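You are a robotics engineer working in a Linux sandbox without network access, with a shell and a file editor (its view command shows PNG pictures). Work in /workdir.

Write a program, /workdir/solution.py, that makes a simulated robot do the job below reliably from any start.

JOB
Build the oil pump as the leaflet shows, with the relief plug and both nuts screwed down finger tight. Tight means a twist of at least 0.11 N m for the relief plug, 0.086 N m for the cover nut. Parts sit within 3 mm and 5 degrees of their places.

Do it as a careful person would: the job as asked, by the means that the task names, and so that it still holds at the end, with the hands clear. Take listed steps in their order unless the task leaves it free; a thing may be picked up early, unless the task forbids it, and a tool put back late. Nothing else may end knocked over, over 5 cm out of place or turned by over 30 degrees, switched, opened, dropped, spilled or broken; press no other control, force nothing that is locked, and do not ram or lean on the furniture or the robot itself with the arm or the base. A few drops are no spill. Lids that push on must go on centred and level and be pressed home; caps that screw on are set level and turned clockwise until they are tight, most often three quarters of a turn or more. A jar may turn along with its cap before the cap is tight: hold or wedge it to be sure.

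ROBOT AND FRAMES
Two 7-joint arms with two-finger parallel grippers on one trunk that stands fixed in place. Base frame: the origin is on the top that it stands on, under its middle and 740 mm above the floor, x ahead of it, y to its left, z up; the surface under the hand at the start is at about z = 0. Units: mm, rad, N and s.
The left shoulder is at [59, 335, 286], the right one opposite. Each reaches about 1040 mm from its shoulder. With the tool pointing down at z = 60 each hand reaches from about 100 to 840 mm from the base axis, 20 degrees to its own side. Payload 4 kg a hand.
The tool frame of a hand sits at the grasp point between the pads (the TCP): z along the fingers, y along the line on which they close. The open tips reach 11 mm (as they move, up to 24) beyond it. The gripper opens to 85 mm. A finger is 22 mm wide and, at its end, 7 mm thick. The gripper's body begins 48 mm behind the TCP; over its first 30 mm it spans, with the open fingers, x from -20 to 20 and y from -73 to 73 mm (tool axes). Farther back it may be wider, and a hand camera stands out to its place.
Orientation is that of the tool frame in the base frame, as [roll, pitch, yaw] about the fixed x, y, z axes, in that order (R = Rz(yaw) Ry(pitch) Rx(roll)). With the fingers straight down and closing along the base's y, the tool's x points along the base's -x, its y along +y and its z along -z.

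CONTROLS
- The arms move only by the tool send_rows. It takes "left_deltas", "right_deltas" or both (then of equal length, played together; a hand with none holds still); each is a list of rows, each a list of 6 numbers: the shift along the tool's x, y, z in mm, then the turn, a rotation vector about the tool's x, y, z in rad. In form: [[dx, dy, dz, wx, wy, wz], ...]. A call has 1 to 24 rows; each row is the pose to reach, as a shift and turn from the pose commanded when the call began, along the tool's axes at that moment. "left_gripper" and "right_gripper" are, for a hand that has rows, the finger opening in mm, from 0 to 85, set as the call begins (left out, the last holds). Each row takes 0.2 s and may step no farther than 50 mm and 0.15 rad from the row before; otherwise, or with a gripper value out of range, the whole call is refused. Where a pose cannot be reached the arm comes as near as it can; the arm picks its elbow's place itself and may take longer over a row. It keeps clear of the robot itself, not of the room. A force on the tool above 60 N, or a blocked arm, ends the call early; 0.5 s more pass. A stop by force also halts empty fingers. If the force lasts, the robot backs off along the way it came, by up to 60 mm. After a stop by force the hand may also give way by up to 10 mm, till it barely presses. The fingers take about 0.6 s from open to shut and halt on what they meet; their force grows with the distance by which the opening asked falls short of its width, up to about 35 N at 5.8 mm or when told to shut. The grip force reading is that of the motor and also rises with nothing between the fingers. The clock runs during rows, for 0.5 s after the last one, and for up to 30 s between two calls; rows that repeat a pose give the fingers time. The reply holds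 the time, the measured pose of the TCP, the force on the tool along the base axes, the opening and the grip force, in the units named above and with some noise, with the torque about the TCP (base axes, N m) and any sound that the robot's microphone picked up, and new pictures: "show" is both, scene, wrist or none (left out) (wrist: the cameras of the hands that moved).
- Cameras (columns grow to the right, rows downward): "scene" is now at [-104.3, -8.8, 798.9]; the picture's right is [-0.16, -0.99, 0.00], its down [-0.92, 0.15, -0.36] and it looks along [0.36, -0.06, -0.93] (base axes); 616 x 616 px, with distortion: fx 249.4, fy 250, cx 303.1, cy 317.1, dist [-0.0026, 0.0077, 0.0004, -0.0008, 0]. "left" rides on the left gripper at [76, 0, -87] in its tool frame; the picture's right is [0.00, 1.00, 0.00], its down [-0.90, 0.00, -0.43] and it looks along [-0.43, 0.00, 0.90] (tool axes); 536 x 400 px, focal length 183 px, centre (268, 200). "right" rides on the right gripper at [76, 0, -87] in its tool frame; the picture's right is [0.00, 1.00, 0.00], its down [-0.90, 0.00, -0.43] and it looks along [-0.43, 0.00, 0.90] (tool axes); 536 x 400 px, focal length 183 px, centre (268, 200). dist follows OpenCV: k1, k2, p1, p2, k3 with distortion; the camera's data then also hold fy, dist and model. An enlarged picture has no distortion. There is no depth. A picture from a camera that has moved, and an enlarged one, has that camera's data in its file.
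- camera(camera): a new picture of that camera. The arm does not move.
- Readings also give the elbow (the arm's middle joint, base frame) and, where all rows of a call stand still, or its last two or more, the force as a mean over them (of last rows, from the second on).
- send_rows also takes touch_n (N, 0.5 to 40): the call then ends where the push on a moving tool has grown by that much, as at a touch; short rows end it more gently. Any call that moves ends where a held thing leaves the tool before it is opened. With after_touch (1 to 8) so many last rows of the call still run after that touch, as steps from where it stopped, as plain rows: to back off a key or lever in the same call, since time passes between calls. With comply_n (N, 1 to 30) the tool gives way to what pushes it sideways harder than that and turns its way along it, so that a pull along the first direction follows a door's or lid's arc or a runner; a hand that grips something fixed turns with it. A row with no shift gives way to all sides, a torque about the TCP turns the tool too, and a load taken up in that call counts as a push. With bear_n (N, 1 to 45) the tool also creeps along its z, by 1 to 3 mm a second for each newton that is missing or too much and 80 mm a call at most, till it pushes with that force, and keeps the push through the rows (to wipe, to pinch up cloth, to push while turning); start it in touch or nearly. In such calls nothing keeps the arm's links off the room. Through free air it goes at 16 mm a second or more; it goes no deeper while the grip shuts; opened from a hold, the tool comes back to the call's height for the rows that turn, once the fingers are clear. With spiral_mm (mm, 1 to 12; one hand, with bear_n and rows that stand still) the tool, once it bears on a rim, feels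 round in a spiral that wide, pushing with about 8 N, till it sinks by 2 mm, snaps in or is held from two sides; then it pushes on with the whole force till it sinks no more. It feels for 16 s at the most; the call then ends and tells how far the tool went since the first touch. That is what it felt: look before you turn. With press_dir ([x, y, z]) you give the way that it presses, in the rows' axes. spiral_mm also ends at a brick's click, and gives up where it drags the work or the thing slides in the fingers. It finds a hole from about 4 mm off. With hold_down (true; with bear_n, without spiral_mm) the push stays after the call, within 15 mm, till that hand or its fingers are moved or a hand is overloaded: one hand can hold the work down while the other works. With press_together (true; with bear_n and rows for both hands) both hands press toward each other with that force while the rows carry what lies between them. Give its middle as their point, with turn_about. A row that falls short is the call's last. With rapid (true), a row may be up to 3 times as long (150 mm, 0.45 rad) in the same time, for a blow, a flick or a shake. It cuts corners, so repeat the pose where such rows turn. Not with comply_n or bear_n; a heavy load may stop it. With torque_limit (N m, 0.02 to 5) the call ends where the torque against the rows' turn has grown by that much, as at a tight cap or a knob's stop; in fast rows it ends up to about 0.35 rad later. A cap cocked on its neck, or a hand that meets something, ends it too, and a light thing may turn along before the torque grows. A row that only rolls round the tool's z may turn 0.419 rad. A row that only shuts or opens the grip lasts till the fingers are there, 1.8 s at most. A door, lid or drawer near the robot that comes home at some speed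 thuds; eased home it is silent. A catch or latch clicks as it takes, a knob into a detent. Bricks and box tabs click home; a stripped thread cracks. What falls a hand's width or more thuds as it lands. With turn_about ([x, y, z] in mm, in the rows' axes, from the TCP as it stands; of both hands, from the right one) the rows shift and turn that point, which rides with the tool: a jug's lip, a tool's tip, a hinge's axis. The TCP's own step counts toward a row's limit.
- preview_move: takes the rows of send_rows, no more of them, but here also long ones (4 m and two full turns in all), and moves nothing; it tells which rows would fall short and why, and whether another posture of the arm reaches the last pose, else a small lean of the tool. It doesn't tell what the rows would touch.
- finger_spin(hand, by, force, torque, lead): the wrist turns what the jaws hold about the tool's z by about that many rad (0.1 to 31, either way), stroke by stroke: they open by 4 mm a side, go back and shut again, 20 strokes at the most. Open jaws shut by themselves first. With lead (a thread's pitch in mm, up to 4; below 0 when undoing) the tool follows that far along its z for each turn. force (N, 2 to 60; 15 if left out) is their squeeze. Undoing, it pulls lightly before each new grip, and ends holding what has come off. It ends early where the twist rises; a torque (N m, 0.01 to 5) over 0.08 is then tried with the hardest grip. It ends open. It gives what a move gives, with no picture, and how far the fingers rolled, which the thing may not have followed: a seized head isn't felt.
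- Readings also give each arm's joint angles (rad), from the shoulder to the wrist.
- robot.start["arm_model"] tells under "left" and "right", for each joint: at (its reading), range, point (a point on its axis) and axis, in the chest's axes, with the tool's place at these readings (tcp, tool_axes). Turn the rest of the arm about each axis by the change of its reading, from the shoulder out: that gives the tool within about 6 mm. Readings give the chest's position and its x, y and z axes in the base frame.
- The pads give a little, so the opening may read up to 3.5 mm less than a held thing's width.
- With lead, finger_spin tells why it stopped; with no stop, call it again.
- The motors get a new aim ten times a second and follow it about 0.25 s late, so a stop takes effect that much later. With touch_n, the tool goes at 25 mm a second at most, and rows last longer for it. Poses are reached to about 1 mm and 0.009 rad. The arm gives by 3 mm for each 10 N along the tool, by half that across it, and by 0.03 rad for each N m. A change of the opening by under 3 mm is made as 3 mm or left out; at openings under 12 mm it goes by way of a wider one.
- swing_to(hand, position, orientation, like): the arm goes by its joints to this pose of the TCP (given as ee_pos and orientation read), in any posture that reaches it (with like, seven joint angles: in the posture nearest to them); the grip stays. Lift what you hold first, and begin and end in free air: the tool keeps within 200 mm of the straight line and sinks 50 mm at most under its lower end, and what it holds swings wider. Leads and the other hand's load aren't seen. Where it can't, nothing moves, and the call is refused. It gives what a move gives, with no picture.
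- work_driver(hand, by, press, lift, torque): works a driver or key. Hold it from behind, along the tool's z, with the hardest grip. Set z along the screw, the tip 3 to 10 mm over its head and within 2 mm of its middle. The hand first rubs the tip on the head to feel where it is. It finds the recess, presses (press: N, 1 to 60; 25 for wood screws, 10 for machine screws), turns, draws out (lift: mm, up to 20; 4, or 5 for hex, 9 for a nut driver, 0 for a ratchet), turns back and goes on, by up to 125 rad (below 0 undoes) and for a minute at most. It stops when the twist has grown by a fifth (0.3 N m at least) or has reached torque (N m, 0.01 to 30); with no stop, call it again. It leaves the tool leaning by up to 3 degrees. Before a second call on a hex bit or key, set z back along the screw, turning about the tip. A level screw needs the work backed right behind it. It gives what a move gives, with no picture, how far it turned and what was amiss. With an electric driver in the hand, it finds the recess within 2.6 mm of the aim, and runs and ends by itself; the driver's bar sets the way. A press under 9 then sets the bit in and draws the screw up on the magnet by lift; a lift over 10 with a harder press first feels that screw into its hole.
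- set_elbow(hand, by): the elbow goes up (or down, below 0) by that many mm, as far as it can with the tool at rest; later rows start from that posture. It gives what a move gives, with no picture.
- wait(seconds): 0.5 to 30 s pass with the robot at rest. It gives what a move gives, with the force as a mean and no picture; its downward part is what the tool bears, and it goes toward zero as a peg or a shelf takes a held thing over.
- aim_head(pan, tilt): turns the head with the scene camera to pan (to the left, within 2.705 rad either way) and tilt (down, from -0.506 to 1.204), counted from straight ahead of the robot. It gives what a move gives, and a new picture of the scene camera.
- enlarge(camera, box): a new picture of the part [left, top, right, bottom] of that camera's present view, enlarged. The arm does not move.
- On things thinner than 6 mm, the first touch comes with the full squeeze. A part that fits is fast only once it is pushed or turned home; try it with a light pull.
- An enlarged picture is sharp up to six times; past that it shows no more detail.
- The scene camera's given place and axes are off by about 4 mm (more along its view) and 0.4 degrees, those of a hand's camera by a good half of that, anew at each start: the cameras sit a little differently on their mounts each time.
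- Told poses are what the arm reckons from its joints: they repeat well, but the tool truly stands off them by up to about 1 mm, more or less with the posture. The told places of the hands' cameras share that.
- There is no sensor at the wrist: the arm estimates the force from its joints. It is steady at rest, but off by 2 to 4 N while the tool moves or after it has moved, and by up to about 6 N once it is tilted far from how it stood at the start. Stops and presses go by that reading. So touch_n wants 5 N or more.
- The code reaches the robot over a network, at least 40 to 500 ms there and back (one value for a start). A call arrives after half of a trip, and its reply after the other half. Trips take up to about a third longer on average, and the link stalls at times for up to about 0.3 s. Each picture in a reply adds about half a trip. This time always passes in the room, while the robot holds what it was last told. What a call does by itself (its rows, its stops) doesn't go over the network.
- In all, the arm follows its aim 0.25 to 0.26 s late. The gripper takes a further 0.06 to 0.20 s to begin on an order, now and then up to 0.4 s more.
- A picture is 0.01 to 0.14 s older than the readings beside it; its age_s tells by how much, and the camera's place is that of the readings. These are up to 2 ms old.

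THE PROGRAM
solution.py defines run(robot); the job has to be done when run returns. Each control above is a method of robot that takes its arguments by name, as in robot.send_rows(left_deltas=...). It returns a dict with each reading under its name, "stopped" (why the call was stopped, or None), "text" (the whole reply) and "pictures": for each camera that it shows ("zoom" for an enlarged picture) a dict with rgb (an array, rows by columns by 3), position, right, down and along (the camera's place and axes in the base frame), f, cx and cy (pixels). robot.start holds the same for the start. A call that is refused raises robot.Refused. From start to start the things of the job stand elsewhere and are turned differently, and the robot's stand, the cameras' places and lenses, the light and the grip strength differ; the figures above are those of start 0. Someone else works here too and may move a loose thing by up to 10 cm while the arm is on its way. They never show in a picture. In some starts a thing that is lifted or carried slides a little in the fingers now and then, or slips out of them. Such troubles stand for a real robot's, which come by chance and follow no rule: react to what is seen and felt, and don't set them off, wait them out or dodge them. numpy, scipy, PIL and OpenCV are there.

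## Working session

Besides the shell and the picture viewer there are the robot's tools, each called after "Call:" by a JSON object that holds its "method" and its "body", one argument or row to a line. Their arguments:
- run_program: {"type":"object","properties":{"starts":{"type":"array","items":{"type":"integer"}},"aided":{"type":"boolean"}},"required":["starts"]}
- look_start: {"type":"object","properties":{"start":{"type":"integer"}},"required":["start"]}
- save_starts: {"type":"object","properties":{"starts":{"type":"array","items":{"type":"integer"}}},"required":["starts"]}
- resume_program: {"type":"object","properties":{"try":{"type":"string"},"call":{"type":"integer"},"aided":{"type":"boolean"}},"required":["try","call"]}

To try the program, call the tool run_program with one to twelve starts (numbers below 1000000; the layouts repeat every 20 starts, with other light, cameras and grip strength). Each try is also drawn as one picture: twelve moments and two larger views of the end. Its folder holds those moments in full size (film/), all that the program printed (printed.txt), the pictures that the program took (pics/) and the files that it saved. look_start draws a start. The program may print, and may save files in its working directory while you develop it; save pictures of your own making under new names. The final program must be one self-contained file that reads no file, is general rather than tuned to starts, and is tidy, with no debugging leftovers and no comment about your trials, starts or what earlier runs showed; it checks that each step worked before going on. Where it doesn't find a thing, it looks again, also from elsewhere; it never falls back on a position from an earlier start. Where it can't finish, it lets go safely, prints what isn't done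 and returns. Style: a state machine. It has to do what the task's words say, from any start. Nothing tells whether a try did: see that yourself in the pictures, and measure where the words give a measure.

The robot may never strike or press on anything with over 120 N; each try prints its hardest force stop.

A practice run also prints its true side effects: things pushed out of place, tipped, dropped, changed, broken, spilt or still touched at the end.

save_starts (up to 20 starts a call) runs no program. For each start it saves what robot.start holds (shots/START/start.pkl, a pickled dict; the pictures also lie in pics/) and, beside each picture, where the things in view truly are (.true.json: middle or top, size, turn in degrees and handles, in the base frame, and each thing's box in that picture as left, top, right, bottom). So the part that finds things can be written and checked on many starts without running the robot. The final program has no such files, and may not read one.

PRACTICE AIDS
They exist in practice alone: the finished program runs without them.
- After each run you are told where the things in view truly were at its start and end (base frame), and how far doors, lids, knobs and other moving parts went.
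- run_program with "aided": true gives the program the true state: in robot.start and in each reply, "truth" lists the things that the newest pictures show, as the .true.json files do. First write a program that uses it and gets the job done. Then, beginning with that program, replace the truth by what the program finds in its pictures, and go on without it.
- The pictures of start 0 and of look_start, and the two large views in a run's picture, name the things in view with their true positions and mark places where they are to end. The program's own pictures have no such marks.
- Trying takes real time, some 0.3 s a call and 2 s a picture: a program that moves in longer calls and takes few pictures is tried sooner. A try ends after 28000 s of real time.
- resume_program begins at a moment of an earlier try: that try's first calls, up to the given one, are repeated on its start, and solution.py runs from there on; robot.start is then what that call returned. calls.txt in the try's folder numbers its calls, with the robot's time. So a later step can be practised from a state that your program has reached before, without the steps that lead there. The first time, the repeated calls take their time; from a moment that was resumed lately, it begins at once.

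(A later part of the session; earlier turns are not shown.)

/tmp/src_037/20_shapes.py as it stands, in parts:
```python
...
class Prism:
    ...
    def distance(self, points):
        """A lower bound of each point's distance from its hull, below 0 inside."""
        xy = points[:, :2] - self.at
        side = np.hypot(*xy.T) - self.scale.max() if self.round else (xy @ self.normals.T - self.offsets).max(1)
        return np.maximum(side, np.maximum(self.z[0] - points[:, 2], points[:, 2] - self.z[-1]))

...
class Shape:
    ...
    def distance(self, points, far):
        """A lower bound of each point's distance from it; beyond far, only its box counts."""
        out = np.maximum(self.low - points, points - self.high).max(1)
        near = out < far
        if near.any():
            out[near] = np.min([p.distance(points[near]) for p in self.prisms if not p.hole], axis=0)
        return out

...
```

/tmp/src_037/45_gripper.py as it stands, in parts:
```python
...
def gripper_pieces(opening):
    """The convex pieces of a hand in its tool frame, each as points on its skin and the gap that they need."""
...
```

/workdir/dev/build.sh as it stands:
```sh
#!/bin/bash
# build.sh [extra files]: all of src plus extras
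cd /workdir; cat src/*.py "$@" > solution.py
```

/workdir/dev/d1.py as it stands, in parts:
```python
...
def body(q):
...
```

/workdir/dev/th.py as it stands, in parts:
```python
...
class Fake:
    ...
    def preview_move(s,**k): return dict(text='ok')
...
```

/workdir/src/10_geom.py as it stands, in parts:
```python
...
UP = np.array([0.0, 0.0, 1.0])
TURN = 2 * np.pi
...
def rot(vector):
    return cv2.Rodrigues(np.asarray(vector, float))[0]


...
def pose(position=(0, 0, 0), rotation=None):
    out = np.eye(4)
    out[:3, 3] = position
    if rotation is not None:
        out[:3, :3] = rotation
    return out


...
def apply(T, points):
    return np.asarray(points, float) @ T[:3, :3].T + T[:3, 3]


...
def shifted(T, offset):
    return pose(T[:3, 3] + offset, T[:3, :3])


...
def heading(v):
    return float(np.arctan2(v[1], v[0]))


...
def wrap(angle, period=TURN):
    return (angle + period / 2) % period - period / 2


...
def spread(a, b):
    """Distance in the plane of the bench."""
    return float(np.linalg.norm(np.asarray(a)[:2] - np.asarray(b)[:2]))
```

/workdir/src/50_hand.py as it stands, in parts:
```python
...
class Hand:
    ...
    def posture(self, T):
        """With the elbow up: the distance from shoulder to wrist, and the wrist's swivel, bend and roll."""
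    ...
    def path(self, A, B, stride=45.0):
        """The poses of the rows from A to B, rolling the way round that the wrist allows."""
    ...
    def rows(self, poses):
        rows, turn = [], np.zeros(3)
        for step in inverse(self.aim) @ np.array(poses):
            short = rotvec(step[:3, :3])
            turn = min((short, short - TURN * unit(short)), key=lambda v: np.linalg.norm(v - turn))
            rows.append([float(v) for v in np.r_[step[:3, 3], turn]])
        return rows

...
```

```bash
cd /workdir && grep -n -B14 -A14 "did not close" runs/040_start127/log.txt | cut -c1-230; cat src/25_things.py
```

```text
151- 687.2   in hand 67 0.85 0.81 shift [0.07 0.1  0.04] turn [ 0.09 -0.22 -0.54]
152- 687.2   pump 0.73 [ 0.01 -0.2   0.  ] [0.04]
153- 689.3    send 3  foot [ -0.47  -0.11 105.96] err [ 0.56 -0.29  0.52] [ 0.3  -0.11 -0.1 ] w 25.90 F [-0.6  0.  -1.9] 
154- 694.4    send 22 bear_n,press_dir foot [ 0.21  0.28 57.1 ] err [ 0.06  0.28 49.42] [ 0.05 -0.11  0.36] w 25.90 F [-1.   0.6  7.1] 
155- 695.2    send 1  foot [ 0.13  0.11 57.01] err [-0.02 -0.22  3.1 ] [-0.06 -0.   -0.  ] w 25.90 F [-1.2  1.3  0.6] 
156- 696.8    send 1  foot [ 0.11  0.18 56.1 ] err [0.05 0.08 0.9 ] [0.06 0.   0.  ] w 33.90 F [-0.2  2.2  1.1] 
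157- 698.0 CHECK pump cover left
158- 708.3   in seat 68 0.84 [-0.12 -0.27  0.13] turn [-0.04  0.25 -0.76] colour 1.00
159- 708.3 CHOOSE cover nut left
160- 708.3   plan left seat nut [397.11  -4.12   6.  ] t0 lean 0.00 w 13.10 27.10 tips 3.35
161- 708.3 GRASP cover nut left
162- 718.0   hover 70 0.81 [ 0.09  0.02 -0.05] [-0.17 -0.05  0.05]
163- 721.3    send 8 touch_n at [396.8  -4.2  27.5] err [-0.29 -0.3   0.29] [-0.38 -0.09 -0.14] w 27.30 F [-2.8  1.3  1.7] 
164- 722.3    send 1  at [396.8  -4.3  27.6] err [-0.39 -0.26  0.19] [-0.38 -0.09 -0.14] w 0.00 F [-3.   1.2  1.7] 
165: 723.4 TROUBLE grasp Trouble('the fingers did not close on the cover nut')
166- 723.4 RECOVER cover nut left
167- 737.2    swing left [ 1.06 -0.72  0.91  1.56  0.6   1.99  0.88] -> [-0.87 -0.08  0.08  1.54  0.01  1.68  1.86] 5.90
168- 741.8   spots 71 [('plung', 417, -56, 1.0)]
169- 757.8   spot 72 plunger [417.24 -56.33  12.  ] 0.98 -> nut [417.78 -57.99   6.  ] t0 0.82
170- 757.8 CHOOSE cover nut right
171- 757.8   plan right seat nut [417.78 -57.99   6.  ] t0 lean 0.00 w 13.10 27.10 tips 3.35
172- 757.8 GRASP cover nut right
173- 772.3   hover 75 0.81 [ 0.33  0.2  -0.07] [-0.04  0.07 -0.57]
174- 775.6    send 8 touch_n at [418.05 -57.6   27.3 ] err [0.19 0.05 0.47] [-0.17 -0.02 -0.16] w 27.60 F [-1.4  1.1  0.2] 
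175- 776.8    send 1  at [418.05 -57.6   27.4 ] err [0.19 0.04 0.37] [-0.29 -0.02 -0.16] w 12.90 F [-1.4  1.2  0.5] 
176- 776.8 CARRY cover nut right
177- 780.5    send 14  foot [51.41 23.71 80.82] err [ 0.6   0.27 -0.83] [-0.21 -0.11 -0.19] w 12.90 F [ 0.1  0.5 -0.3] 
178- 780.5 SEAT cover nut right
179- 780.5   in hand 76 0.72 0.63 shift [-0.04  0.03  0.58] turn [ 0.01 -0.62 -0.17]
def cylinder(radius, z0, z1, at=(0, 0), **options):
    return Prism(None, [(z0, radius), (z1, radius)], at, **options)


def slab(half_x, half_y, height, at=(0, 0)):
    return Prism(rectangle(half_x, half_y), [(0, 1), (height - 1, 1), (height, 0.988)], at)


HEXAGON = regular(6)
TEETH = toothed([(12.75, 2.25), (14.2, 2.5), (15.7, 2.6), (17.2, 2.23), (18.6, 1.59), (19.95, 0.6)], 10)
PITCH = TURN / 10
FLANGE = rounded([(s * x, s * y) for s in (1, -1) for x, y in ((55.6, 27.6), (55.6, 1.4), (25, -27.6))], 12.5)

# The pump's frame lies on the bench: x from the drive gear to the idler, y toward the relief tower.
DRIVE_AT, IDLER_AT, TOWER_AT, STUDS_AT = (-17, 0), (17, 0), (0, 66), ((52, 24), (-52, -24))
HOLDER_TOP, PLATE_TOP, BODY_TOP, TOWER_TOP, STUD_TOP = 10.0, 12.0, 57.0, 79.0, 73.0
PLATE = slab(85.1, 72, PLATE_TOP, (0, 19))
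PUMP = Shape([PLATE,
              Prism(FLANGE, [(PLATE_TOP, 1), (BODY_TOP, 1)]),
              cylinder(20.3, 32, BODY_TOP, DRIVE_AT, hole=True),
              cylinder(20.3, 32, BODY_TOP, IDLER_AT, hole=True),
              cylinder(6.15, 18, 32, DRIVE_AT, hole=True),
              Prism(None, [(31, 5.95), (54.7, 5.95), (55.5, 5.15)], IDLER_AT),
              *[cylinder(4, 40, STUD_TOP, at) for at in STUDS_AT],
              cylinder(14, PLATE_TOP, TOWER_TOP, TOWER_AT),
              cylinder(8.3, 68, TOWER_TOP, TOWER_AT, hole=True),
              cylinder(7.3, 18, 68, TOWER_AT, hole=True, drawn=False),
              Prism(rectangle(11, 8), [(PLATE_TOP, 1), (44, 1)], (0, 46), drawn=False),
              Prism(rectangle(12, 5), [(20, 1), (46, 1)], (0, -44), drawn=False),
              *[cylinder(7, PLATE_TOP, 19, (x, y), drawn=False) for x in (-76, 76) for y in (-44, 82)]], gap=2.0)
RELIEF_HOLDER = Shape([slab(85, 60, 10),
                       *[piece for x, outer, top in ((-55, 12, 15), (0, 11.5, 22), (55, 13, 22))
                         for piece in (cylinder(outer, 9, top, (x, 30)),
                                       cylinder(outer - 4.5, 10, top, (x, 30), hole=True))],
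                       *[cylinder(r, 9, top, (x, -30)) for x in (-30, 30) for r, top in ((7, 13), (3.5, 19))]], gap=2.0)
GEAR_HOLDER = Shape([slab(85, 55, 10), cylinder(12.5, 9, 15, (-41, 0)), cylinder(5.3, 9, 24, (-41, 0)),
                     cylinder(11, 9, 26, (45, 0)), cylinder(6.5, 10, 26, (45, 0), hole=True)], gap=2.0)
# The leaflet is a board that leans back over its foot; its frame has z along the ridge and y up.
LEAFLET = Shape([Prism([(64.5, -88), (64.5, 177), (-128.5, -88)], [(-210, 1), (210, 1)], (32, 88))], gap=6.0)
LEAFLET_UP = np.array([[0.0, 0.0, 1.0], [1.0, 0.0, 0.0], [0.0, 1.0, 0.0]])


class Kind(Shape):
    """A kind of part. A two-ended one may go in either way up."""

    def __init__(self, name, colour, period, prisms, two_ended=False, gap=1.0):
        super().__init__(prisms, gap)
        self.name, self.colour, self.period, self.two_ended = name, colour, period, two_ended


DRIVE = Kind("drive gear", "grey", PITCH,
             [Prism(None, [(0, 5.3), (0.7, 6), (71.3, 6), (72, 5.3)]), Prism(TEETH, [(14, 1), (39, 1)]),
              Prism(HEXAGON, [(71, 4.5), (85, 4.5), (86, 3.95)], drawn=False)])
IDLER = Kind("idler gear", "grey", PITCH, [Prism(TEETH, [(0, 1), (25, 1)]), cylinder(6.13, 0, 25, hole=True)], True)
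PLUNGER = Kind("relief plunger", "brass", 0, [Prism(None, [(0, 6), (1, 7), (19, 7), (20, 6)])], True)
SPRING = Kind("relief spring", "blue", 0, [cylinder(6.23, 0, 32), cylinder(4.42, 0, 32, hole=True)], True)
PLUG = Kind("relief plug", "brass", TURN / 6, [cylinder(8, 0, 9), Prism(HEXAGON, [(8.7, 11), (19.5, 11), (20.8, 10)])])
COVER = Kind("pump cover", "grey", TURN,
             [Prism(FLANGE, [(0, 1), (8, 1)]), cylinder(13, 7, 28, DRIVE_AT), cylinder(6.3, 0, 28, DRIVE_AT, hole=True),
              *[cylinder(4.4, 0, 8, at, hole=True) for at in STUDS_AT],
              Prism(rectangle(19, 2.3), [(7, 1), (14, 1)], (15, 0), drawn=False)], gap=1.5)
NUT = Kind("cover nut", "brass", TURN / 6,
           [cylinder(8.4, 0, 1.7), Prism(HEXAGON, [(1, 6.55), (12, 6.55)]), cylinder(4.2, 0, 12, hole=True)], gap=0.7)
KINDS = (DRIVE, IDLER, PLUNGER, SPRING, PLUG, COVER, NUT)
```

```bash
cd /workdir && awk '/^1250.8 CHECK/{c++} c>=1' runs/040_start129/log.txt | cut -c1-230 | head -50; cat src/60_plan.py
```

```text
1250.8 CHECK cover nut right
1250.8   PREVIEW [198.3  243.03 211.02] right hand would fall short: row 2, 3, 4, 5 (row 2: the arm would meet the other arm; short by 81.0 mm and 0.0 rad; another posture of the arm reaches the last pose)
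1250.8   PREVIEW [198.3  243.03 211.02] right hand would fall short: row 2 (row 2: the arm would meet the other arm; short by 11.0 mm and 0.0 rad; another posture of the arm reaches the last pose)
1270.8   in seat 96 0.82 [-0.35 -0.1   7.41] turn [ 0.31  0.14 25.44] colour 1.00
1270.8 CHOOSE cover nut right
1270.8   plan right seat nut [175.73 282.33  78.42] t0 lean 0.34 w 13.10 22.10 tips 3.35
1270.8 GRASP cover nut right
1270.8   PREVIEW [175.81 282.22 100.26] right hand would fall short: row 20, 21, 22, 23, 24 (row 20: the arm would meet the other arm; short by 7.0 mm and 0.07 rad; no clear posture reaches the last pose from here; it does with th
1270.8   PREVIEW [175.81 282.22 100.26] right hand would fall short: row 22, 23, 24 (row 22: the arm would meet the other arm; short by 23.0 mm and 0.0 rad; no clear posture reaches the last pose from here; it does with the tool t
1270.8   PREVIEW [175.81 282.22 100.26] right hand would fall short: row 22, 23, 24 (row 22: the arm would meet the other arm; short by 23.0 mm and 0.0 rad; no clear posture reaches the last pose from here; it does with the tool t
1270.8 CHOOSE cover nut right
1270.8   plan right seat nut [175.73 282.33  78.42] t0 lean 0.34 w 13.10 27.10 tips 3.35
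1270.8 GRASP cover nut right
1278.3   hover 98 0.78 [-0.94  0.08  0.12] [-0.07 -0.06  0.11]
1281.8    send 8 touch_n at [174.87 282.56 100.39] err [-0.11 -0.2  -0.01] [0.01 0.06 0.07] w 26.70 F [0.6 0.2 0.6] 
1283.1    send 1  at [175.17 282.86 100.49] err [-0.03 -0.62 -0.11] [ 0.13 -0.05  0.19] w 12.70 F [1.  1.2 0.2] 
1284.6    send 4  foot [-52.98 -24.59  72.63] err [-0.07 -0.7   3.89] [0.01 0.06 0.19] w 12.70 F [ 1.3  3.2 -6. ] 
1285.6    send 1  foot [-52.98 -24.59  72.63] err [-0.01 -0.01 -4.  ] [0. 0. 0.] w 12.70 F [0.7 0.5 0.2] 
1285.6 SCREW cover nut right
1320.2    spin (6.283185307179586, 1.25, 0.15) foot [-51.94 -24.34  72.43] tilt 0.27 w 21.10 6.28 4 None [ 1.56  0.94  0.41  1.08 -0.36  1.18 -2.81] [ 69.  12. 531.]
1362.2    spin (6.283185307179586, 1.25, 0.15) foot [-52.24 -24.16  71.03] tilt 0.81 w 21.10 6.28 5 None [ 1.57  0.94  0.42  1.1  -0.37  1.16 -2.81] [ 68.  11. 533.]
1363.5    send 3  foot [-53.4  -24.69  70.13] err [-0.6   0.05  0.  ] [0.01 0.28 0.  ] w 21.10 F [ 2.  -0.9  0.3] 
1405.3    spin (6.283185307179586, 1.25, 0.15) foot [-51.86 -24.05  68.63] tilt 0.21 w 21.10 6.28 5 None [ 1.56  0.95  0.42  1.08 -0.37  1.18 -2.81] [ 68.  14. 529.]
1447.8    spin (6.283185307179586, 1.25, 0.15) foot [-51.76 -25.07  68.03] tilt 0.64 w 21.10 6.28 5 None [ 1.56  0.94  0.41  1.1  -0.38  1.16 -2.81] [ 69.  12. 530.]
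1489.3    spin (6.283185307179586, 1.25, 0.15) foot [-52.16 -24.42  66.63] tilt 0.66 w 21.10 6.28 5 None [ 1.57  0.94  0.42  1.1  -0.38  1.16 -2.82] [ 67.  12. 530.]
1511.7    spin (6.283185307179586, 1.25, 0.15) foot [-52.61 -24.67  66.73] tilt 0.92 w 21.60 1.54 3 the twist at the wrist rose to the torque asked for [ 1.41  0.92  0.08  1.09 -0.08  1.11 -1.52] [118.   1. 539.]
1512.7    send 1  foot [-52.61 -24.67  66.63] err [0.  0.  0.1] [0. 0. 0.] w 21.60 F [ 0.5  0.2 -1.7] 
1514.2 CHECK cover nut right
1528.5   in seat 99 0.87 [-0.51 -0.15  0.7 ] turn [ 0.21  0.12 49.69] colour 1.00
1528.5 FINISH  right
1538.1    swing right [-0.26 -0.12  0.61  1.56  0.07  1.68  1.78] -> [-0.85 -0.08  0.11  1.54  0.01  1.68  1.86] 2.60
# ----------------------------------------------------------------------------- the steps of the job

@dataclass(frozen=True)
class Step:
    """A part and its seat. The heights are those of the part's foot."""
    kind: Kind
    at: tuple  # in the pump's frame
    entry: float  # where it first fits something closely
    inside: float  # under this it is past all that can catch it
    let_go: float  # the fingers have to follow it this far
    home: float
    rim: float  # the level that the finger tips have to stay over
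    lead: float = 0.0  # the pitch of its thread
    torque: float = 0.0  # the twist that it is tightened with, in N m

    @property
    def hover(self):
        """Where it is lined up."""
        return max(self.entry, BODY_TOP) + 7

    def entered(self, part, pump):
        """Whether a part sits in the mouth of its seat or deeper."""
        foot = apply(inverse(pump.pose), part.pose[:3, 3])
        return spread(foot, self.at) < 2 and self.home - 2 < foot[2] < self.entry + 1


STEPS = (Step(DRIVE, DRIVE_AT, 44, 27, 20, 18, BODY_TOP + 2),
         Step(IDLER, IDLER_AT, BODY_TOP, 50, 45, 32, BODY_TOP),
         Step(PLUNGER, TOWER_AT, TOWER_TOP, 66.1, 65.6, 18, TOWER_TOP),
         Step(SPRING, TOWER_AT, TOWER_TOP, 66, 62, 38, TOWER_TOP),
         Step(PLUG, TOWER_AT, TOWER_TOP, 78, 71.6, 71.6, TOWER_TOP + 1, lead=1.5, torque=0.19),
         Step(COVER, (0, 0), 104, 65, BODY_TOP, BODY_TOP, BODY_TOP + 9),
         *[Step(NUT, at, STUD_TOP, 72, 65, 65, 66.7, lead=1.25, torque=0.15) for at in STUDS_AT])


def seat_poses(step, bench):
    """The poses that a part may have when it is home."""
    turns = np.arange(24) * TURN / 24
    if step.kind is COVER:
        turns = [0.0]
    elif step.kind is IDLER:
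        drive = next(part for part in bench.seated if part.shape is DRIVE)
        turns = PITCH * (np.arange(10) + 0.5) - heading((inverse(bench.pump.pose) @ drive.pose)[:3, 0])
    return [bench.pump.pose @ pose([*step.at, step.home], rot(UP * turn)) for turn in turns]


# ----------------------------------------------------------------------------- grips

@dataclass(frozen=True)
class Handle:
    """A stretch of a part's axis where the pads can hold it, closing from count directions."""
    low: float
    high: float
    width: float
    count: int
    first: float = 0.0
    at: tuple = (0, 0)
    firm: bool = True


HANDLES = {DRIVE: [Handle(40, 72, 12, 24)],
           IDLER: [Handle(0, 25, 38.4, 10, PITCH / 2)],
           PLUNGER: [Handle(1, 20, 14, 24)],
           SPRING: [Handle(0, 32, 13, 24)],
           PLUG: [Handle(8.7, 19.5, 22, 6, TURN / 12), Handle(8.7, 19.5, 25.4, 6, firm=False),
                  Handle(0, 8.7, 16, 12, firm=False)],
           COVER: [Handle(8, 28, 26, 24, at=DRIVE_AT)],
           NUT: [Handle(1.7, 12, 13.1, 6, TURN / 12), Handle(0, 12, 16.8, 12, firm=False)]}
RIGHTS_ITSELF = {NUT: 0.62, PLUG: 0.18, IDLER: 0.2}  # the tilt from which a part that is let go comes to stand
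FALLS_OVER = {NUT: 0.53, PLUG: 0.3}  # how far beyond level it may be turned head down, and still come to lie
STEEPEST = 1.06  # the most that the tool leans from the vertical


@dataclass(eq=False)
class Grip:
    tool: np.ndarray  # the tool's pose in the part's frame
    width: float
    cost: float
    axial: bool  # on the part's axis and on its flats, as is needed to screw it in

    @cached_property
    def corners(self):
        """The corners of the finger tips in the part's frame."""
        return apply(self.tool, np.c_[rectangle(PAD_HALF, self.width / 2 + 7), np.full(4, tip_reach(self.width))])


@lru_cache(maxsize=None)
def pad_places(handle, lean):
    """Where the middle of a handle may lie on the pads, as (aside, depth, cost). Much of it should be covered."""
    along = np.linspace(-0.5, 0.5, 61) * (handle.high - handle.low)
    places = []
    for aside, depth in itertools.product(np.arange(-4, 5) * 3.5, np.arange(-7, 16.1, 1.5)):
        x, z = aside - along * np.sin(lean), depth + along * np.cos(lean)
        on_pad = (abs(x) < PAD_HALF - 1.5) & (z > 1.0) & (z < PAD_LENGTH - 2)
        covered = np.ptp(along) * on_pad.mean()
        if covered > 4.2 and z[on_pad].mean() > 2.5 and (handle.width < 30 or not aside):
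            shallow = 1.5 * np.exp(-z[on_pad].mean() / 3)
            places.append((aside, depth, 8 / min(covered, 16) + shallow + 0.5 * abs(np.sin(lean)) + abs(aside) / 12))
    return places


def grips(part):
    """The ways to hold a part as it lies, with the fingers closing about level and pointing down enough."""
    up, lowest = part.pose[2, :3], part.lowest - part.pose[2, 3]
    for handle in HANDLES[part.shape]:
        turns = handle.first + np.arange(handle.count) * TURN / handle.count
        slopes = [abs(level(turn) @ up) for turn in turns]
        for (turn, slope), lean in itertools.product(zip(turns, slopes), np.arange(-11, 13) * TURN / 24):
            axes = rot(level(turn) * -lean) @ downward(turn + np.pi / 2)
            if slope > (0.45 if abs(up[2]) > 0.87 else min(slopes) + 0.1) or axes[:, 2] @ up > -np.cos(STEEPEST):
                continue
            for aside, depth, cost in pad_places(handle, lean):
                place = [*handle.at, (handle.low + handle.high) / 2] - axes @ [aside, 0, tip_reach(handle.width) - depth]
                grip = Grip(pose(place, axes), handle.width, cost + 0.3 * (not handle.firm),
                            handle.firm and not lean and not aside)
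                if (grip.corners @ up).min() > lowest + 1.2:
                    yield grip


# ----------------------------------------------------------------------------- planning one move of a part

HOVER = 45.0  # how far back along its fingers a hand waits and looks before it takes a part
RELEASE = 8.0  # how much the fingers open to let go


@dataclass(eq=False)
class Plan:
    """A hand takes a part with a grip and brings it to a target: its seat, or a better place on the bench."""
    hand: Hand
    part: Body
    grip: Grip
    opening: float
    targets: Iterator  # of (cost, pose), the best first
    seats: bool

    @property
    def grasp(self):
        return self.part.pose @ self.grip.tool


def backed(T, distance):
    return T @ pose([0, 0, -distance])


def finger_room(bench, T, openings, without=None):
    """The least room round an empty hand at a pose with some openings."""
    skins = [gripper_skin(round(opening)) for opening in openings]
    return min(bench.room(apply(T, points), gaps, without) for points, gaps in skins)


def pose_cost(hand, bench, T, opening, room):
    """What speaks against working at a pose: the arm's strain, little room, unknown things."""
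    hover = backed(T, HOVER)
    strain = max(map(hand.strain, (T, hover, at_height(hover, max(hover[2, 3], OVER_PARTS + 50)))))
    if strain >= 1 or room < 1.0:
        return None
    return 1.5 * strain ** 2 + 2.0 / room + 12 * bench.risk(hand.skin(T, opening)[0])


def grasp_cost(hand, bench, part, grip):
    """The cost of taking a part with a grip and the opening to come with, or None."""
    T = part.pose @ grip.tool
    pads = lattice((PAD_HALF, 0, 12), 2) + UP * (tip_reach(grip.width) - 11)
    faces = np.concatenate([pads + [0, side * (grip.width / 2 + 1), 0] for side in (-1, 1)])
    if hand.strain(T) >= 1 or part.shape.contains(apply(grip.tool, faces)).any():
        return None
    options = []
    for slack in (7.0, 4.5, 2.5):
        opening = grip.width + 2 * slack
        room = finger_room(bench, T, (opening, grip.width), part)
        if room >= 1.0:
            points, gaps = hand.skin(T, opening)
            room = min(room, 2 * (part.distance(points) - gaps).min(),
                       *[finger_room(bench, backed(T, back), [opening], part) for back in (15, HOVER)])
            cost = pose_cost(hand, bench, T, opening, room)
            if cost is not None:
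                options.append((cost + 3.0 / slack, opening))
                if room > 4:
                    break
    if not options:
        return None
    cost, opening = min(options)
    eye = apply(backed(T, HOVER), hand.mount[:3, 3])
    return cost + bench.hidden(apply(part.pose, part.shape.points[::12]), eye, part).mean(), opening


def good_targets(hand, bench, part, grip, targets):
    """Of some (cost, target, pose when let go) for a part in a grip, yields (cost, target) for the usable ones."""
    roll = hand.posture(part.pose @ grip.tool)[3]
    opening = grip.width + RELEASE

    def judge(option):
        target, T = option
        room = min(finger_room(bench, T, (opening, grip.width), part),
                   finger_room(bench, backed(T, HOVER), [opening], part))
        cost = pose_cost(hand, bench, T, opening, room)
        return None if cost is None else (cost, target)

    options = [(cost + hand.strain(T) ** 2 + 0.1 * abs(hand.posture(T)[3] - roll), (target, T))
               for cost, target, letting_go in targets for T in [letting_go @ grip.tool] if hand.strain(T) < 1]
    return cheapest_first(options, judge, 3)


def plans(hands, bench, part, seats, usable, targets):
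    """Plans for a part, the best first. usable gives a further cost for a grip or None, targets the places to try."""
    costs = [(grip.cost + cost, grip) for grip in grips(part) for cost in [usable(grip)] if cost is not None]
    tips = {width: box_skin([(-PAD_HALF, PAD_HALF), (width / 2 + 2.5, width / 2 + 9.5), (-15, 0)], 12) + UP * tip_reach(width)
            for width in {grip.width for _, grip in costs}}
    points = [apply(part.pose @ grip.tool, np.r_[tips[grip.width], tips[grip.width] * [1, -1, 1]]) for _, grip in costs]
    rooms = bench.distances(np.concatenate(points), part, 5.0).reshape(len(costs), -1).min(1) if costs else []
    options = [(cost + 2 * (1 + part.pose[2, :3] @ grip.tool[:3, 2]) + rank, (hand, grip))
               for (cost, grip), room in zip(costs, rooms) if room >= 1.0 for hand, rank in hands]

    def judge(option):
        hand, grip = option
        grasp = grasp_cost(hand, bench, part, grip)
        places = grasp and good_targets(hand, bench, part, grip, targets(hand, grip))
        first = places and next(places, None)
        return first and (grasp[0] + first[0], Plan(hand, part, grip, grasp[1], itertools.chain([first], places), seats))

    return cheapest_first(options, judge)


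def seating_plans(hands, bench, part, step):
    """Plans that bring a part straight to its seat."""
    homes = [(0.0, home, at_height(home, step.let_go)) for home in seat_poses(step, bench)]

    def usable(grip):
        lean = np.arccos(np.clip(-grip.tool[2, 2], -1, 1))
        if lean > 0.8 or step.lead and not grip.axial or grip.corners[:, 2].min() + step.let_go < step.rim + 1.0:
            return None
        return 1.5 * lean

    def targets(hand, grip):
        """For a thread, those with the wrist wound back."""
        return [entry for entry in homes if not step.lead or hand.roll_sign * hand.posture(entry[2] @ grip.tool)[3] < -1.1]

    return plans(hands, bench, part, True, usable, targets)


def ease_of_taking(hands, bench, place, turn=None):
    """The least strain with which one of some hands can take a part that stands at a place.

    With turn, the part lies there with its head that way, and is to be taken at a slant.
    """
    if turn is None:
        return min(hand.strain(pose(place + 40 * UP, downward(0)), any_roll=True) for hand in hands)
    poses = [pose(place + 35 * UP, rot(0.8 * level(turn + np.pi / 2)) @ downward(turn + side)) for side in (0, np.pi)]
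    return min((max(hand.strain(T), hand.strain(backed(T, HOVER))) for T in poses for hand in hands
                if min(finger_room(bench, backed(T, back), [40]) for back in (0, HOVER)) > 5), default=np.inf)


def staging_plans(hands, bench, part, seaters, lying):
    """Plans that stand or lay a part on a bare place within easy reach of a hand that can seat it."""
    kind = part.shape
    ease = lru_cache(maxsize=None)(lambda place, turn=None: ease_of_taking(seaters, bench, np.array(place), turn))
    places = sorted((cost + 3 * ease(tuple(place)), tuple(place)) for cost, place in bench.free_places(part))

    def leaned(grip):
        """The cost of letting go of the part, and its rotation then if the fingers close along y."""
        axes = grip.tool[:3, :3]
        lean = np.arctan2(axes[2, 0], -axes[2, 2])
        lean = wrap(lean, np.pi) if kind.two_ended else lean
        for daring in np.linspace(0, 1, 4):
            tilt = np.pi / 2 + daring * FALLS_OVER.get(kind, 0.0) if lying else daring * RIGHTS_ITSELF.get(kind, 0.0)
            tool_lean = lean - np.sign(lean) * tilt
            rotation = downward(0) @ rot([0, tool_lean, 0]) @ axes.T
            clear = (grip.corners @ rotation[2]).min() - (kind.corners @ rotation[2]).min()
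            if abs(tool_lean) < STEEPEST and clear > 1.2 and (abs(lean) > 0.5 or not lying):
                return 2 * (1 - np.cos(tool_lean)) + 0.5 * daring, rotation
        return None, None

    def targets(hand, grip):
        rotation = leaned(grip)[1]
        for cost, place in [entry for entry in places if 200 < spread(entry[1], hand.shoulder) < 680][:6]:
            for turn in yaws(12):
                T = resting(kind, turn @ rotation, np.array(place)).pose
                later = ease(place, round(heading(T[:3, 2]), 2)) if lying else ease(place)
                if later < 0.9:
                    yield cost + 3 * later ** 2, T, T

    return plans(hands, bench, part, False, lambda grip: leaned(grip)[0], targets)


def plans_for(hands, seaters, bench, part, step):
    """Plans for the next move of a part, as (cost, plan): to its seat if that is easy, else to a better place."""
    def source(least, later, planner, *arguments):
        """Plans cost at least so much, so they aren't worked out while there are cheaper ones."""
        yield least, None
        for cost, plan in itertools.islice(planner(*arguments), 300):
            yield cost + later, plan

    sources = (source(0.0, 0.0, seating_plans, [entry for entry in hands if entry[0] in seaters], bench, part, step),
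               source(6.5, 2.5, staging_plans, hands, bench, part, seaters, False),
               source(15.0, 11.0, staging_plans, hands, bench, part, seaters, True))
    if step.lead and step.entered(part, bench.pump):  # it may have to be turned
        sources = sources[:1]
    return (entry for entry in heapq.merge(*sources, key=lambda entry: entry[0]) if entry[1])


def drags(hands, bench, part):
    """Ways to draw a cornered part into the open with the edge of the shut finger tips, the best first.

    Each is (cost, (hand, the tool's pose on top of the part, the way to go)).
    """
    corners = apply(part.pose, part.shape.corners)
    foot, top = (np.r_[part.middle[:2], z] for z in (corners[:, 2].min(), corners[:, 2].max()))
    upper = corners[corners[:, 2] > part.middle[2]]
    options = []
    for turn, length in itertools.product(np.arange(24) * TURN / 24, (20, 35)):
        way = length * level(turn)
        if min(bench.distances(upper + s * way, part).min() for s in (0.25, 0.5, 1)) < 0.5:
            continue
        room = bench.distances(np.array([top + way + 25 * UP]), part)[0]
        falls = bench.distances(np.array([foot + way + 8 * level(turn) - 2 * UP]), part)[0] > 0
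        for lean, aside, ahead, side in itertools.product((0.3, 0.5, 0.7), (-8, -4, 0, 4, 8), (0, 3), (-1, 1)):
            axes = rot(lean * level(turn + np.pi / 2)) @ downward(turn + side * np.pi / 2)
            T = pose(top + ahead * level(turn) - axes @ [aside, 7 * side, tip_reach(0)], axes)
            cost = 100 / max(room, 1) + 2 * falls + lean + abs(aside) / 6 + ahead / 6
            options += [(cost, (hand, T, way)) for hand in hands]

    def judge(option):
        hand, T, way = option
        costs = []
        for P in (T, backed(T, 20), shifted(T, way / 2), shifted(T, way)):
            costs.append(pose_cost(hand, bench, P, 0, finger_room(bench, P, [0], part)))
            if costs[-1] is None:
                return None
        return max(costs), option

    return cheapest_first(options, judge)
```

View /workdir/runs/040_start129/film.png

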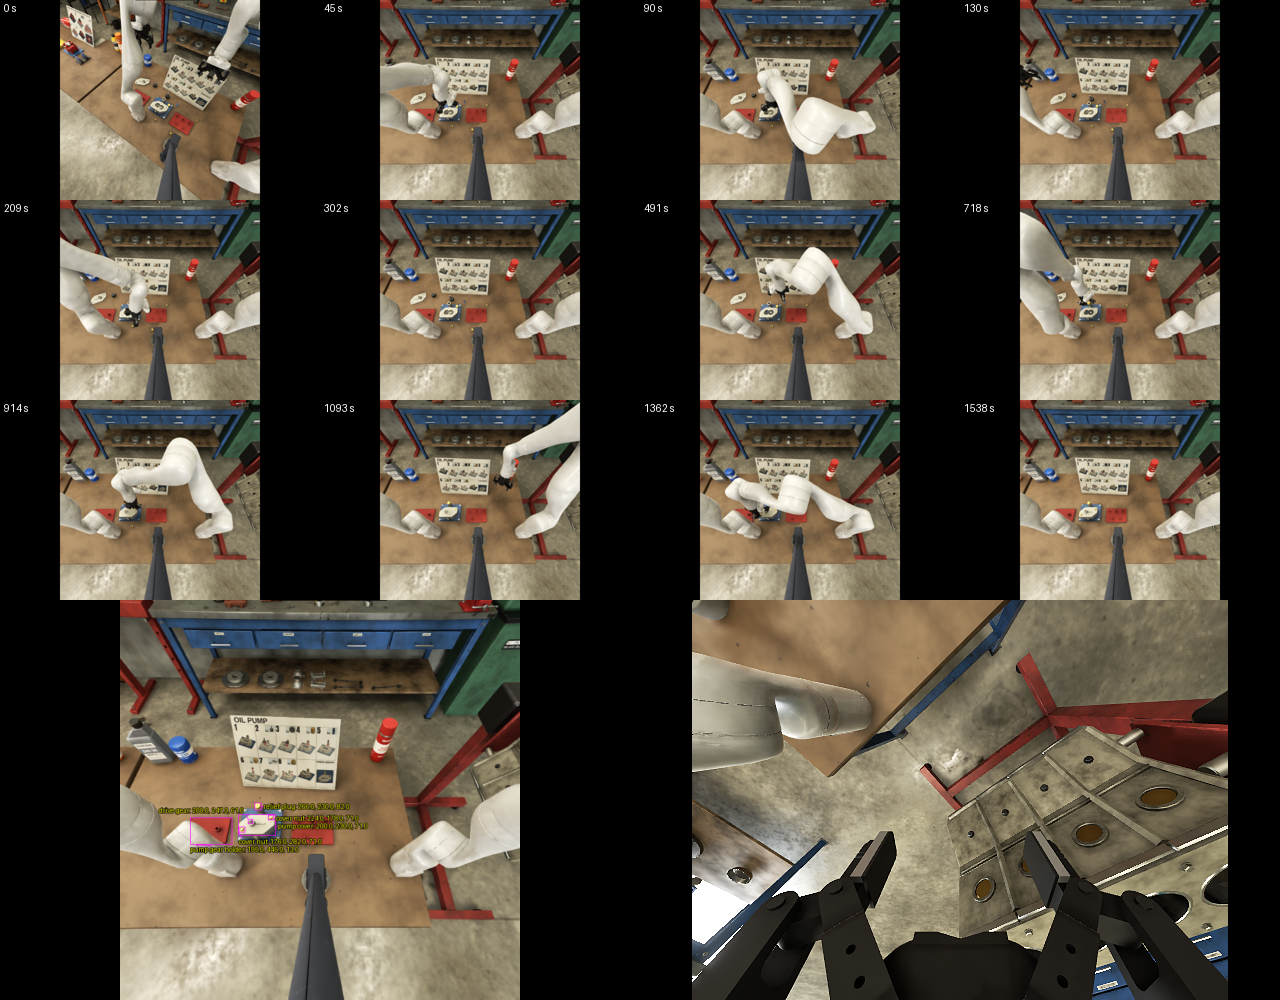

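```bash
cd /workdir && cat runs/037_start9/printed.txt; grep -l "no room for the strokes\|out of reach" runs/03[5-9]*/log.txt runs/040*/log.txt; awk '/SEAT cover nut/{c++} c>=2' runs/037_start9/log.txt | cut -c1-250 | head -40; grep -h "PREVIEW" runs/040_start129/log.txt | tail -3; ls runs/040_start129/*.z | tail -22
```

```text
Trouble: the left hand was stopped on its way: left hand out of reach, approached as far as the arm can
Trouble: there is no way to carry the cover nut on
Trouble: there is no way to carry the cover nut on
Trouble: there is no way to carry the cover nut on
Trouble: there is no way to carry the cover nut on
Trouble: the right hand was stopped on its way: stopped in row 5 (right hand): the held thing left the tool; the commanded pose is now the measured one
Trouble: there is no way to carry the cover nut on
Trouble: there is no way to carry the cover nut on
Trouble: there is no way to carry the cover nut on
Not done: cover nut.
clock 1632 views 135 real 1902
runs/037_start18/log.txt
runs/037_start9/log.txt
runs/040_start129/log.txt
1270.8   PREVIEW [175.81 282.22 100.26] right hand would fall short: row 20, 21, 22, 23, 24 (row 20: the arm would meet the other arm; short by 7.0 mm and 0.07 rad; no clear posture reaches the last pose from here; it does with the tool turned by [-0.105, 0.244, 0.0] rad about the base axes)
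1270.8   PREVIEW [175.81 282.22 100.26] right hand would fall short: row 22, 23, 24 (row 22: the arm would meet the other arm; short by 23.0 mm and 0.0 rad; no clear posture reaches the last pose from here; it does with the tool turned by [-0.105, 0.244, 0.0] rad about the base axes)
1270.8   PREVIEW [175.81 282.22 100.26] right hand would fall short: row 22, 23, 24 (row 22: the arm would meet the other arm; short by 23.0 mm and 0.0 rad; no clear posture reaches the last pose from here; it does with the tool turned by [-0.105, 0.244, 0.0] rad about the base axes)
runs/040_start129/s0325_choose.z
runs/040_start129/s0325_find.z
runs/040_start129/s0336_seat.z
runs/040_start129/s0344_screw.z
runs/040_start129/s0353_check.z
runs/040_start129/s0360_choose.z
runs/040_start129/s0360_find.z
runs/040_start129/s0369_set_down.z
runs/040_start129/s0373_find.z
runs/040_start129/s0384_choose.z
runs/040_start129/s0384_find.z
runs/040_start129/s0391_set_down.z
runs/040_start129/s0395_find.z
runs/040_start129/s0405_choose.z
runs/040_start129/s0405_find.z
runs/040_start129/s0415_seat.z
runs/040_start129/s0423_screw.z
runs/040_start129/s0443_check.z
runs/040_start129/s0454_choose.z
runs/040_start129/s0457_choose.z
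runs/040_start129/s0464_screw.z
runs/040_start129/s0473_check.z
```

```bash
cd /workdir && cat dev/res.sh dev/th.py; cat src/45_gripper.py
```

```text
#!/bin/bash
# res.sh rundir call state [extras]
cd /workdir; f=$(printf "runs/$1/s%04d_$3.z" $2); echo "FROZEN=('$(base64 -w0 $f)','${3^^}',$2)" > /tmp/frozen.py; shift 3
dev/build.sh dev/hook.py /tmp/frozen.py "$@"
"""thaw(run,start,call,state) -> job with a fake robot"""
exec(open('dev/off.py').read())
import io,zlib
np.set_printoptions(precision=2,suppress=True,linewidth=200)
_h=open('dev/hook.py').read(); exec(_h[_h.index('def thaw'):_h.index('def _keep')])
class Fake:
    class Refused(Exception): pass
    def preview_move(s,**k): return dict(text='ok')
def job_at(r,s,call,state): return thaw(open(f'{rundir(r,s)}/s{call:04d}_{state}.z','rb').read(),Fake())
# ----------------------------------------------------------------------------- the gripper's shape

PAD_HALF, PAD_LENGTH = 11.0, 37.5
CAMERA_AT = (76, 0, -87)
UPPER_ARM, FOREARM, WRIST_BACK = 420.8, 314.4, 310.0


def tip_reach(opening):
    """How far the finger tips reach beyond the TCP at an opening."""
    return np.sqrt(57.5 ** 2 - (opening / 2 - 5.7) ** 2) - 33.0


def box_skin(spans, step):
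    axes = [np.linspace(a, b, int(abs(b - a) / step) + 2) for a, b in spans]
    grid = np.stack(np.meshgrid(*axes, indexing="ij"), -1)
    skin = np.ones(grid.shape[:3], bool)
    skin[1:-1, 1:-1, 1:-1] = False
    return grid[skin]


def tube_skin(a, b, radius, step):
    side = unit(np.cross(b - a, [0.31, 0.93, 0.17]))
    ring = regular(int(TURN * radius / step) + 4) @ [side, np.cross(unit(b - a), side)] * radius
    return (np.linspace(a, b, int(np.linalg.norm(b - a) / step) + 2)[:, None] + ring).reshape(-1, 3)


@lru_cache(maxsize=None)
def gripper_pieces(opening):
    """The convex pieces of a hand in its tool frame, each as points on its skin and the gap that they need."""
    half, tip = opening / 2, tip_reach(opening)
    finger = [(PAD_HALF, (0, 7), (-PAD_LENGTH, 0), 2.5, 0.0), (9, (7, 13), (-PAD_LENGTH, -4.5), 3.5, 0.0),
              (19, (0, 14), (-58, -38), 6, 1.0), (14, (13, 21), (-45, -30), 6, 1.0), (14, (14, 32), (-60, -41), 6, 1.0)]
    pieces = [(box_skin([(-x, x), side * (half + np.array(y)), tip + np.array(z)], step), gap)
              for side in (-1, 1) for x, y, z, step, gap in finger]
    return pieces + [(box_skin([(-20, 20), (-66, 66), (-78, min(tip - 57, -40))], 10), 3.0),
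                     (box_skin([(40, 95), (-25, 25), (-113, -75)], 12), 5.0),
                     (box_skin([(-60, -37), (-25, 25), (-115, -75)], 12), 5.0),
                     (tube_skin(-75 * UP, -125 * UP, 41, 12), 5.0),
                     (tube_skin(-125 * UP, -185 * UP, 58, 20), 8.0),
                     (tube_skin(-185 * UP, -360 * UP, 50, 25), 10.0)]


@lru_cache(maxsize=None)
def gripper_skin(opening):
    pieces = gripper_pieces(opening)
    return np.concatenate([p for p, _ in pieces]), np.concatenate([np.full(len(p), gap) for p, gap in pieces])
```

```bash
cd /workdir && cat > /tmp/exp.py <<'E'
def experiment(job):
    h=job.hand; b=job.bench; T0=h.aim
    for k in range(24):
        T=T0@pose(rotation=rot(UP*k*TURN/24))
        far=shifted(T0,[200,-100,60]); far2=shifted(T,[200,-100,60])
        poses=[far]+h.path(far,far2,200)[2::3]+[far2,T]
        t=h.robot.preview_move(right_deltas=h.rows(poses))['text']
        per=[round(float(min(body.distance(apply(T,p)).min() for body in b.robot))) for p,g in gripper_pieces(21)[10:]]
        cam=heading(T[:3,0])-heading(b.robot[1].pose[:3,3]-T[:3,3])
        print(k,'roll',round(h.posture(T)[3],2),'cam',round(np.degrees(wrap(cam))),per,t[:120].replace('\n',' '))
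    print(h.roll_sign,spread(T0[:3,3],b.robot[1].pose[:3,3]))
E
dev/res.sh 040_start129 415 seat /tmp/exp.py; grep -n "^41[3-7]" runs/040_start129/calls.txt | cut -c1-150
```

```text
413:413 1142.0 s preview_move
414:414 1142.5 s preview_move
415:415 1147.2 s send_rows
416:416 1147.6 s enlarge
417:417 1149.5 s send_rows
```

Call:
{"method": "resume_program", "body": {
  "try": "040_start129",
  "call": 415
}}

```text
start 129: the program ran to its end; ended at 1153 s after 24 calls; force stops 0; side effects: op nut0 is still touched; picture: runs/041_start129/film.png
truly, at the start (base frame, mm): drive gear middle [334.0, 230.0, 43.0], turned 134.0 degrees; idler gear middle [380.0, 400.0, 13.0], turned -82.0 degrees; relief plunger middle [76.0, 44.0, 10.0], turned -158.0 degrees; relief spring middle [315.0, 120.0, 16.0], turned 11.0 degrees; pump cover middle [351.0, 531.0, 14.0], turned 111.0 degrees; relief plug middle [266.0, 176.0, 23.0], turned 68.0 degrees; cover nut middle [100.0, 199.0, 8.0], turned 114.0 degrees; cover nut middle [284.0, -79.0, 6.0], turned -172.0 degrees; oil filter middle [580.0, 630.0, 55.0], turned -90.0 degrees; leaflet middle [496.0, 120.0, 133.0], turned -93.0 degrees; engine oil bottle middle [570.0, 750.0, 112.0], turned -82.0 degrees; relief valve holder middle [195.0, 15.0, 11.0], turned -90.0 degrees; pump gear holder middle [195.0, 445.0, 13.0], turned -90.0 degrees
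truly, at the end (base frame, mm): drive gear middle [200.0, 247.0, 61.0], turned 32.0 degrees; idler gear middle [200.0, 213.0, 45.0], turned -121.0 degrees; relief spring middle [266.0, 231.0, 54.0], turned 44.0 degrees; pump cover middle [351.0, 531.0, 14.0], turned 111.0 degrees; relief plug middle [266.0, 230.0, 82.0], turned -180.0 degrees; cover nut middle [169.0, 273.0, 140.0], turned 95.0 degrees; cover nut middle [224.0, 178.0, 71.0], turned -150.0 degrees; pump gear holder middle [195.0, 445.0, 13.0], turned -90.0 degrees; relief valve holder middle [195.0, 15.0, 11.0], turned -90.0 degrees; leaflet middle [496.0, 120.0, 133.0], turned -93.0 degrees
d (1 is at the shoulder); short
9 roll 0.44 cam -50 [19, 23, 51, 36, 19, 27] right hand would fall short: row 3, 4, 5, 6, 7, 8, 9, 10, 13 (row 3: joint 6, 7 at its end (1 is at the shoulder); short
10 roll 0.18 cam -65 [10, 41, 41, 36, 19, 26] right hand would fall short: row 3, 4, 5, 6, 7, 8, 9, 10, 12 (row 3: joint 6, 7 at its end (1 is at the shoulder); short
11 roll -0.08 cam -80 [10, 52, 42, 36, 19, 27] right hand would fall short: row 3, 4, 5, 6, 7, 8, 9, 10, 11 (row 3: joint 6, 7 at its end (1 is at the shoulder); short
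12 roll -0.34 cam -95 [11, 64, 43, 36, 19, 27] right hand would fall short: row 3, 4, 5, 6, 7, 8, 9, 10, 11 (row 3: joint 6, 7 at its end (1 is at the shoulder); short
13 roll -0.6 cam -110 [9, 76, 41, 36, 19, 26] right hand would fall short: row 3, 4, 5, 6, 7, 8, 9, 10 (row 3: joint 6, 7 at its end (1 is at the shoulder); short by 
14 roll -0.87 cam -125 [16, 88, 30, 36, 20, 27] right hand would fall short: row 3, 4, 5, 6, 7, 8, 9 (row 3: joint 6, 7 at its end (1 is at the shoulder); short by 1.0 
15 roll -1.13 cam -140 [30, 98, 18, 36, 20, 27] right hand would fall short: row 3, 4, 5, 6, 7, 8, 9 (row 3: joint 6, 7 at its end (1 is at the shoulder); short by 1.0 
16 roll -1.39 cam -155 [46, 106, 12, 36, 19, 26] right hand would fall short: row 3, 4, 5, 6, 7, 8 (row 3: joint 6, 7 at its end (1 is at the shoulder); short by 1.0 mm 
17 roll -1.65 cam -170 [42, 98, 16, 36, 19, 27] right hand would fall short: row 3, 4, 5, 6, 7 (row 3: joint 6, 7 at its end (1 is at the shoulder); short by 1.0 mm and
18 roll -1.91 cam 175 [41, 88, 17, 36, 19, 27] right hand would fall short: row 3, 4, 5, 6, 7 (row 3: joint 6, 7 at its end (1 is at the shoulder); short by 1.0 mm and
19 roll -2.18 cam 160 [40, 76, 12, 36, 19, 26] right hand would fall short: row 3, 4, 5, 6 (row 3: joint 6, 7 at its end (1 is at the shoulder); short by 1.0 mm and 0.
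20 roll -2.44 cam 145 [34, 64, 16, 36, 19, 27] right hand would fall short: row 3, 4, 5 (row 3: joint 6, 7 at its end (1 is at the shoulder); short by 1.0 mm and 0.384
21 roll -2.7 cam 130 [19, 52, 26, 36, 19, 27] right hand would fall short: row 3, 4, 5 (row 3: joint 6, 7 at its end (1 is at the shoulder); short by 1.0 mm and 0.384
22 roll -2.96 cam 115 [10, 43, 41, 36, 19, 26] right hand would fall short: row 3 (row 3: joint 6, 7 at its end (1 is at the shoulder); short by 1.0 mm and 0.122 rad; 
23 roll 3.06 cam 100 [10, 41, 51, 36, 19, 27] every row is in reach
-1.0 127.32513179549353
clock 0 views 0 real 14
```

```bash
cd /workdir && cut -c1-170 runs/041_start129/printed.txt | head -12
```

```text
0 roll 2.8 cam 85 [11, 41, 63, 36, 19, 27] every row is in reach
1 roll 2.54 cam 70 [9, 41, 74, 36, 19, 26] right hand would fall short: row 3, 4, 5, 6, 7, 8, 9, 10 (row 3: joint 6, 7 at its end (1 is at the shoulder); short by 
2 roll 2.27 cam 55 [16, 29, 85, 36, 20, 27] right hand would fall short: row 3, 4, 5, 6, 7, 8, 9, 10 (row 3: joint 6, 7 at its end (1 is at the shoulder); short by 
3 roll 2.01 cam 40 [30, 6, 95, 36, 20, 27] right hand would fall short: row 3, 4, 5, 6, 7, 8, 9, 10, 16 (row 3: joint 6, 7 at its end (1 is at the shoulder); short
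4 roll 1.75 cam 25 [46, -15, 103, 36, 19, 26] right hand would fall short: row 3, 4, 5, 6, 7, 8, 9, 10, 16 (row 3: joint 7 at its end (1 is at the shoulder); short by
5 roll 1.49 cam 10 [42, -19, 95, 36, 19, 27] right hand would fall short: row 3, 4, 5, 6, 7, 8, 9, 10, 15 (row 3: joint 7 at its end (1 is at the shoulder); short by
6 roll 1.23 cam -5 [41, -18, 85, 36, 19, 27] right hand would fall short: row 3, 4, 5, 6, 7, 8, 9, 10, 14 (row 3: joint 6, 7 at its end (1 is at the shoulder); short
7 roll 0.97 cam -20 [40, -19, 74, 36, 19, 26] right hand would fall short: row 3, 4, 5, 6, 7, 8, 9, 10, 14 (row 3: joint 6, 7 at its end (1 is at the shoulder); short
8 roll 0.7 cam -35 [34, -1, 63, 36, 19, 27] right hand would fall short: row 3, 4, 5, 6, 7, 8, 9, 10, 13 (row 3: joint 6, 7 at its end (1 is at the shoulder); short
9 roll 0.44 cam -50 [19, 23, 51, 36, 19, 27] right hand would fall short: row 3, 4, 5, 6, 7, 8, 9, 10, 13 (row 3: joint 6, 7 at its end (1 is at the shoulder); short
10 roll 0.18 cam -65 [10, 41, 41, 36, 19, 26] right hand would fall short: row 3, 4, 5, 6, 7, 8, 9, 10, 12 (row 3: joint 6, 7 at its end (1 is at the shoulder); short
11 roll -0.08 cam -80 [10, 52, 42, 36, 19, 27] right hand would fall short: row 3, 4, 5, 6, 7, 8, 9, 10, 11 (row 3: joint 6, 7 at its end (1 is at the shoulder); short
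```

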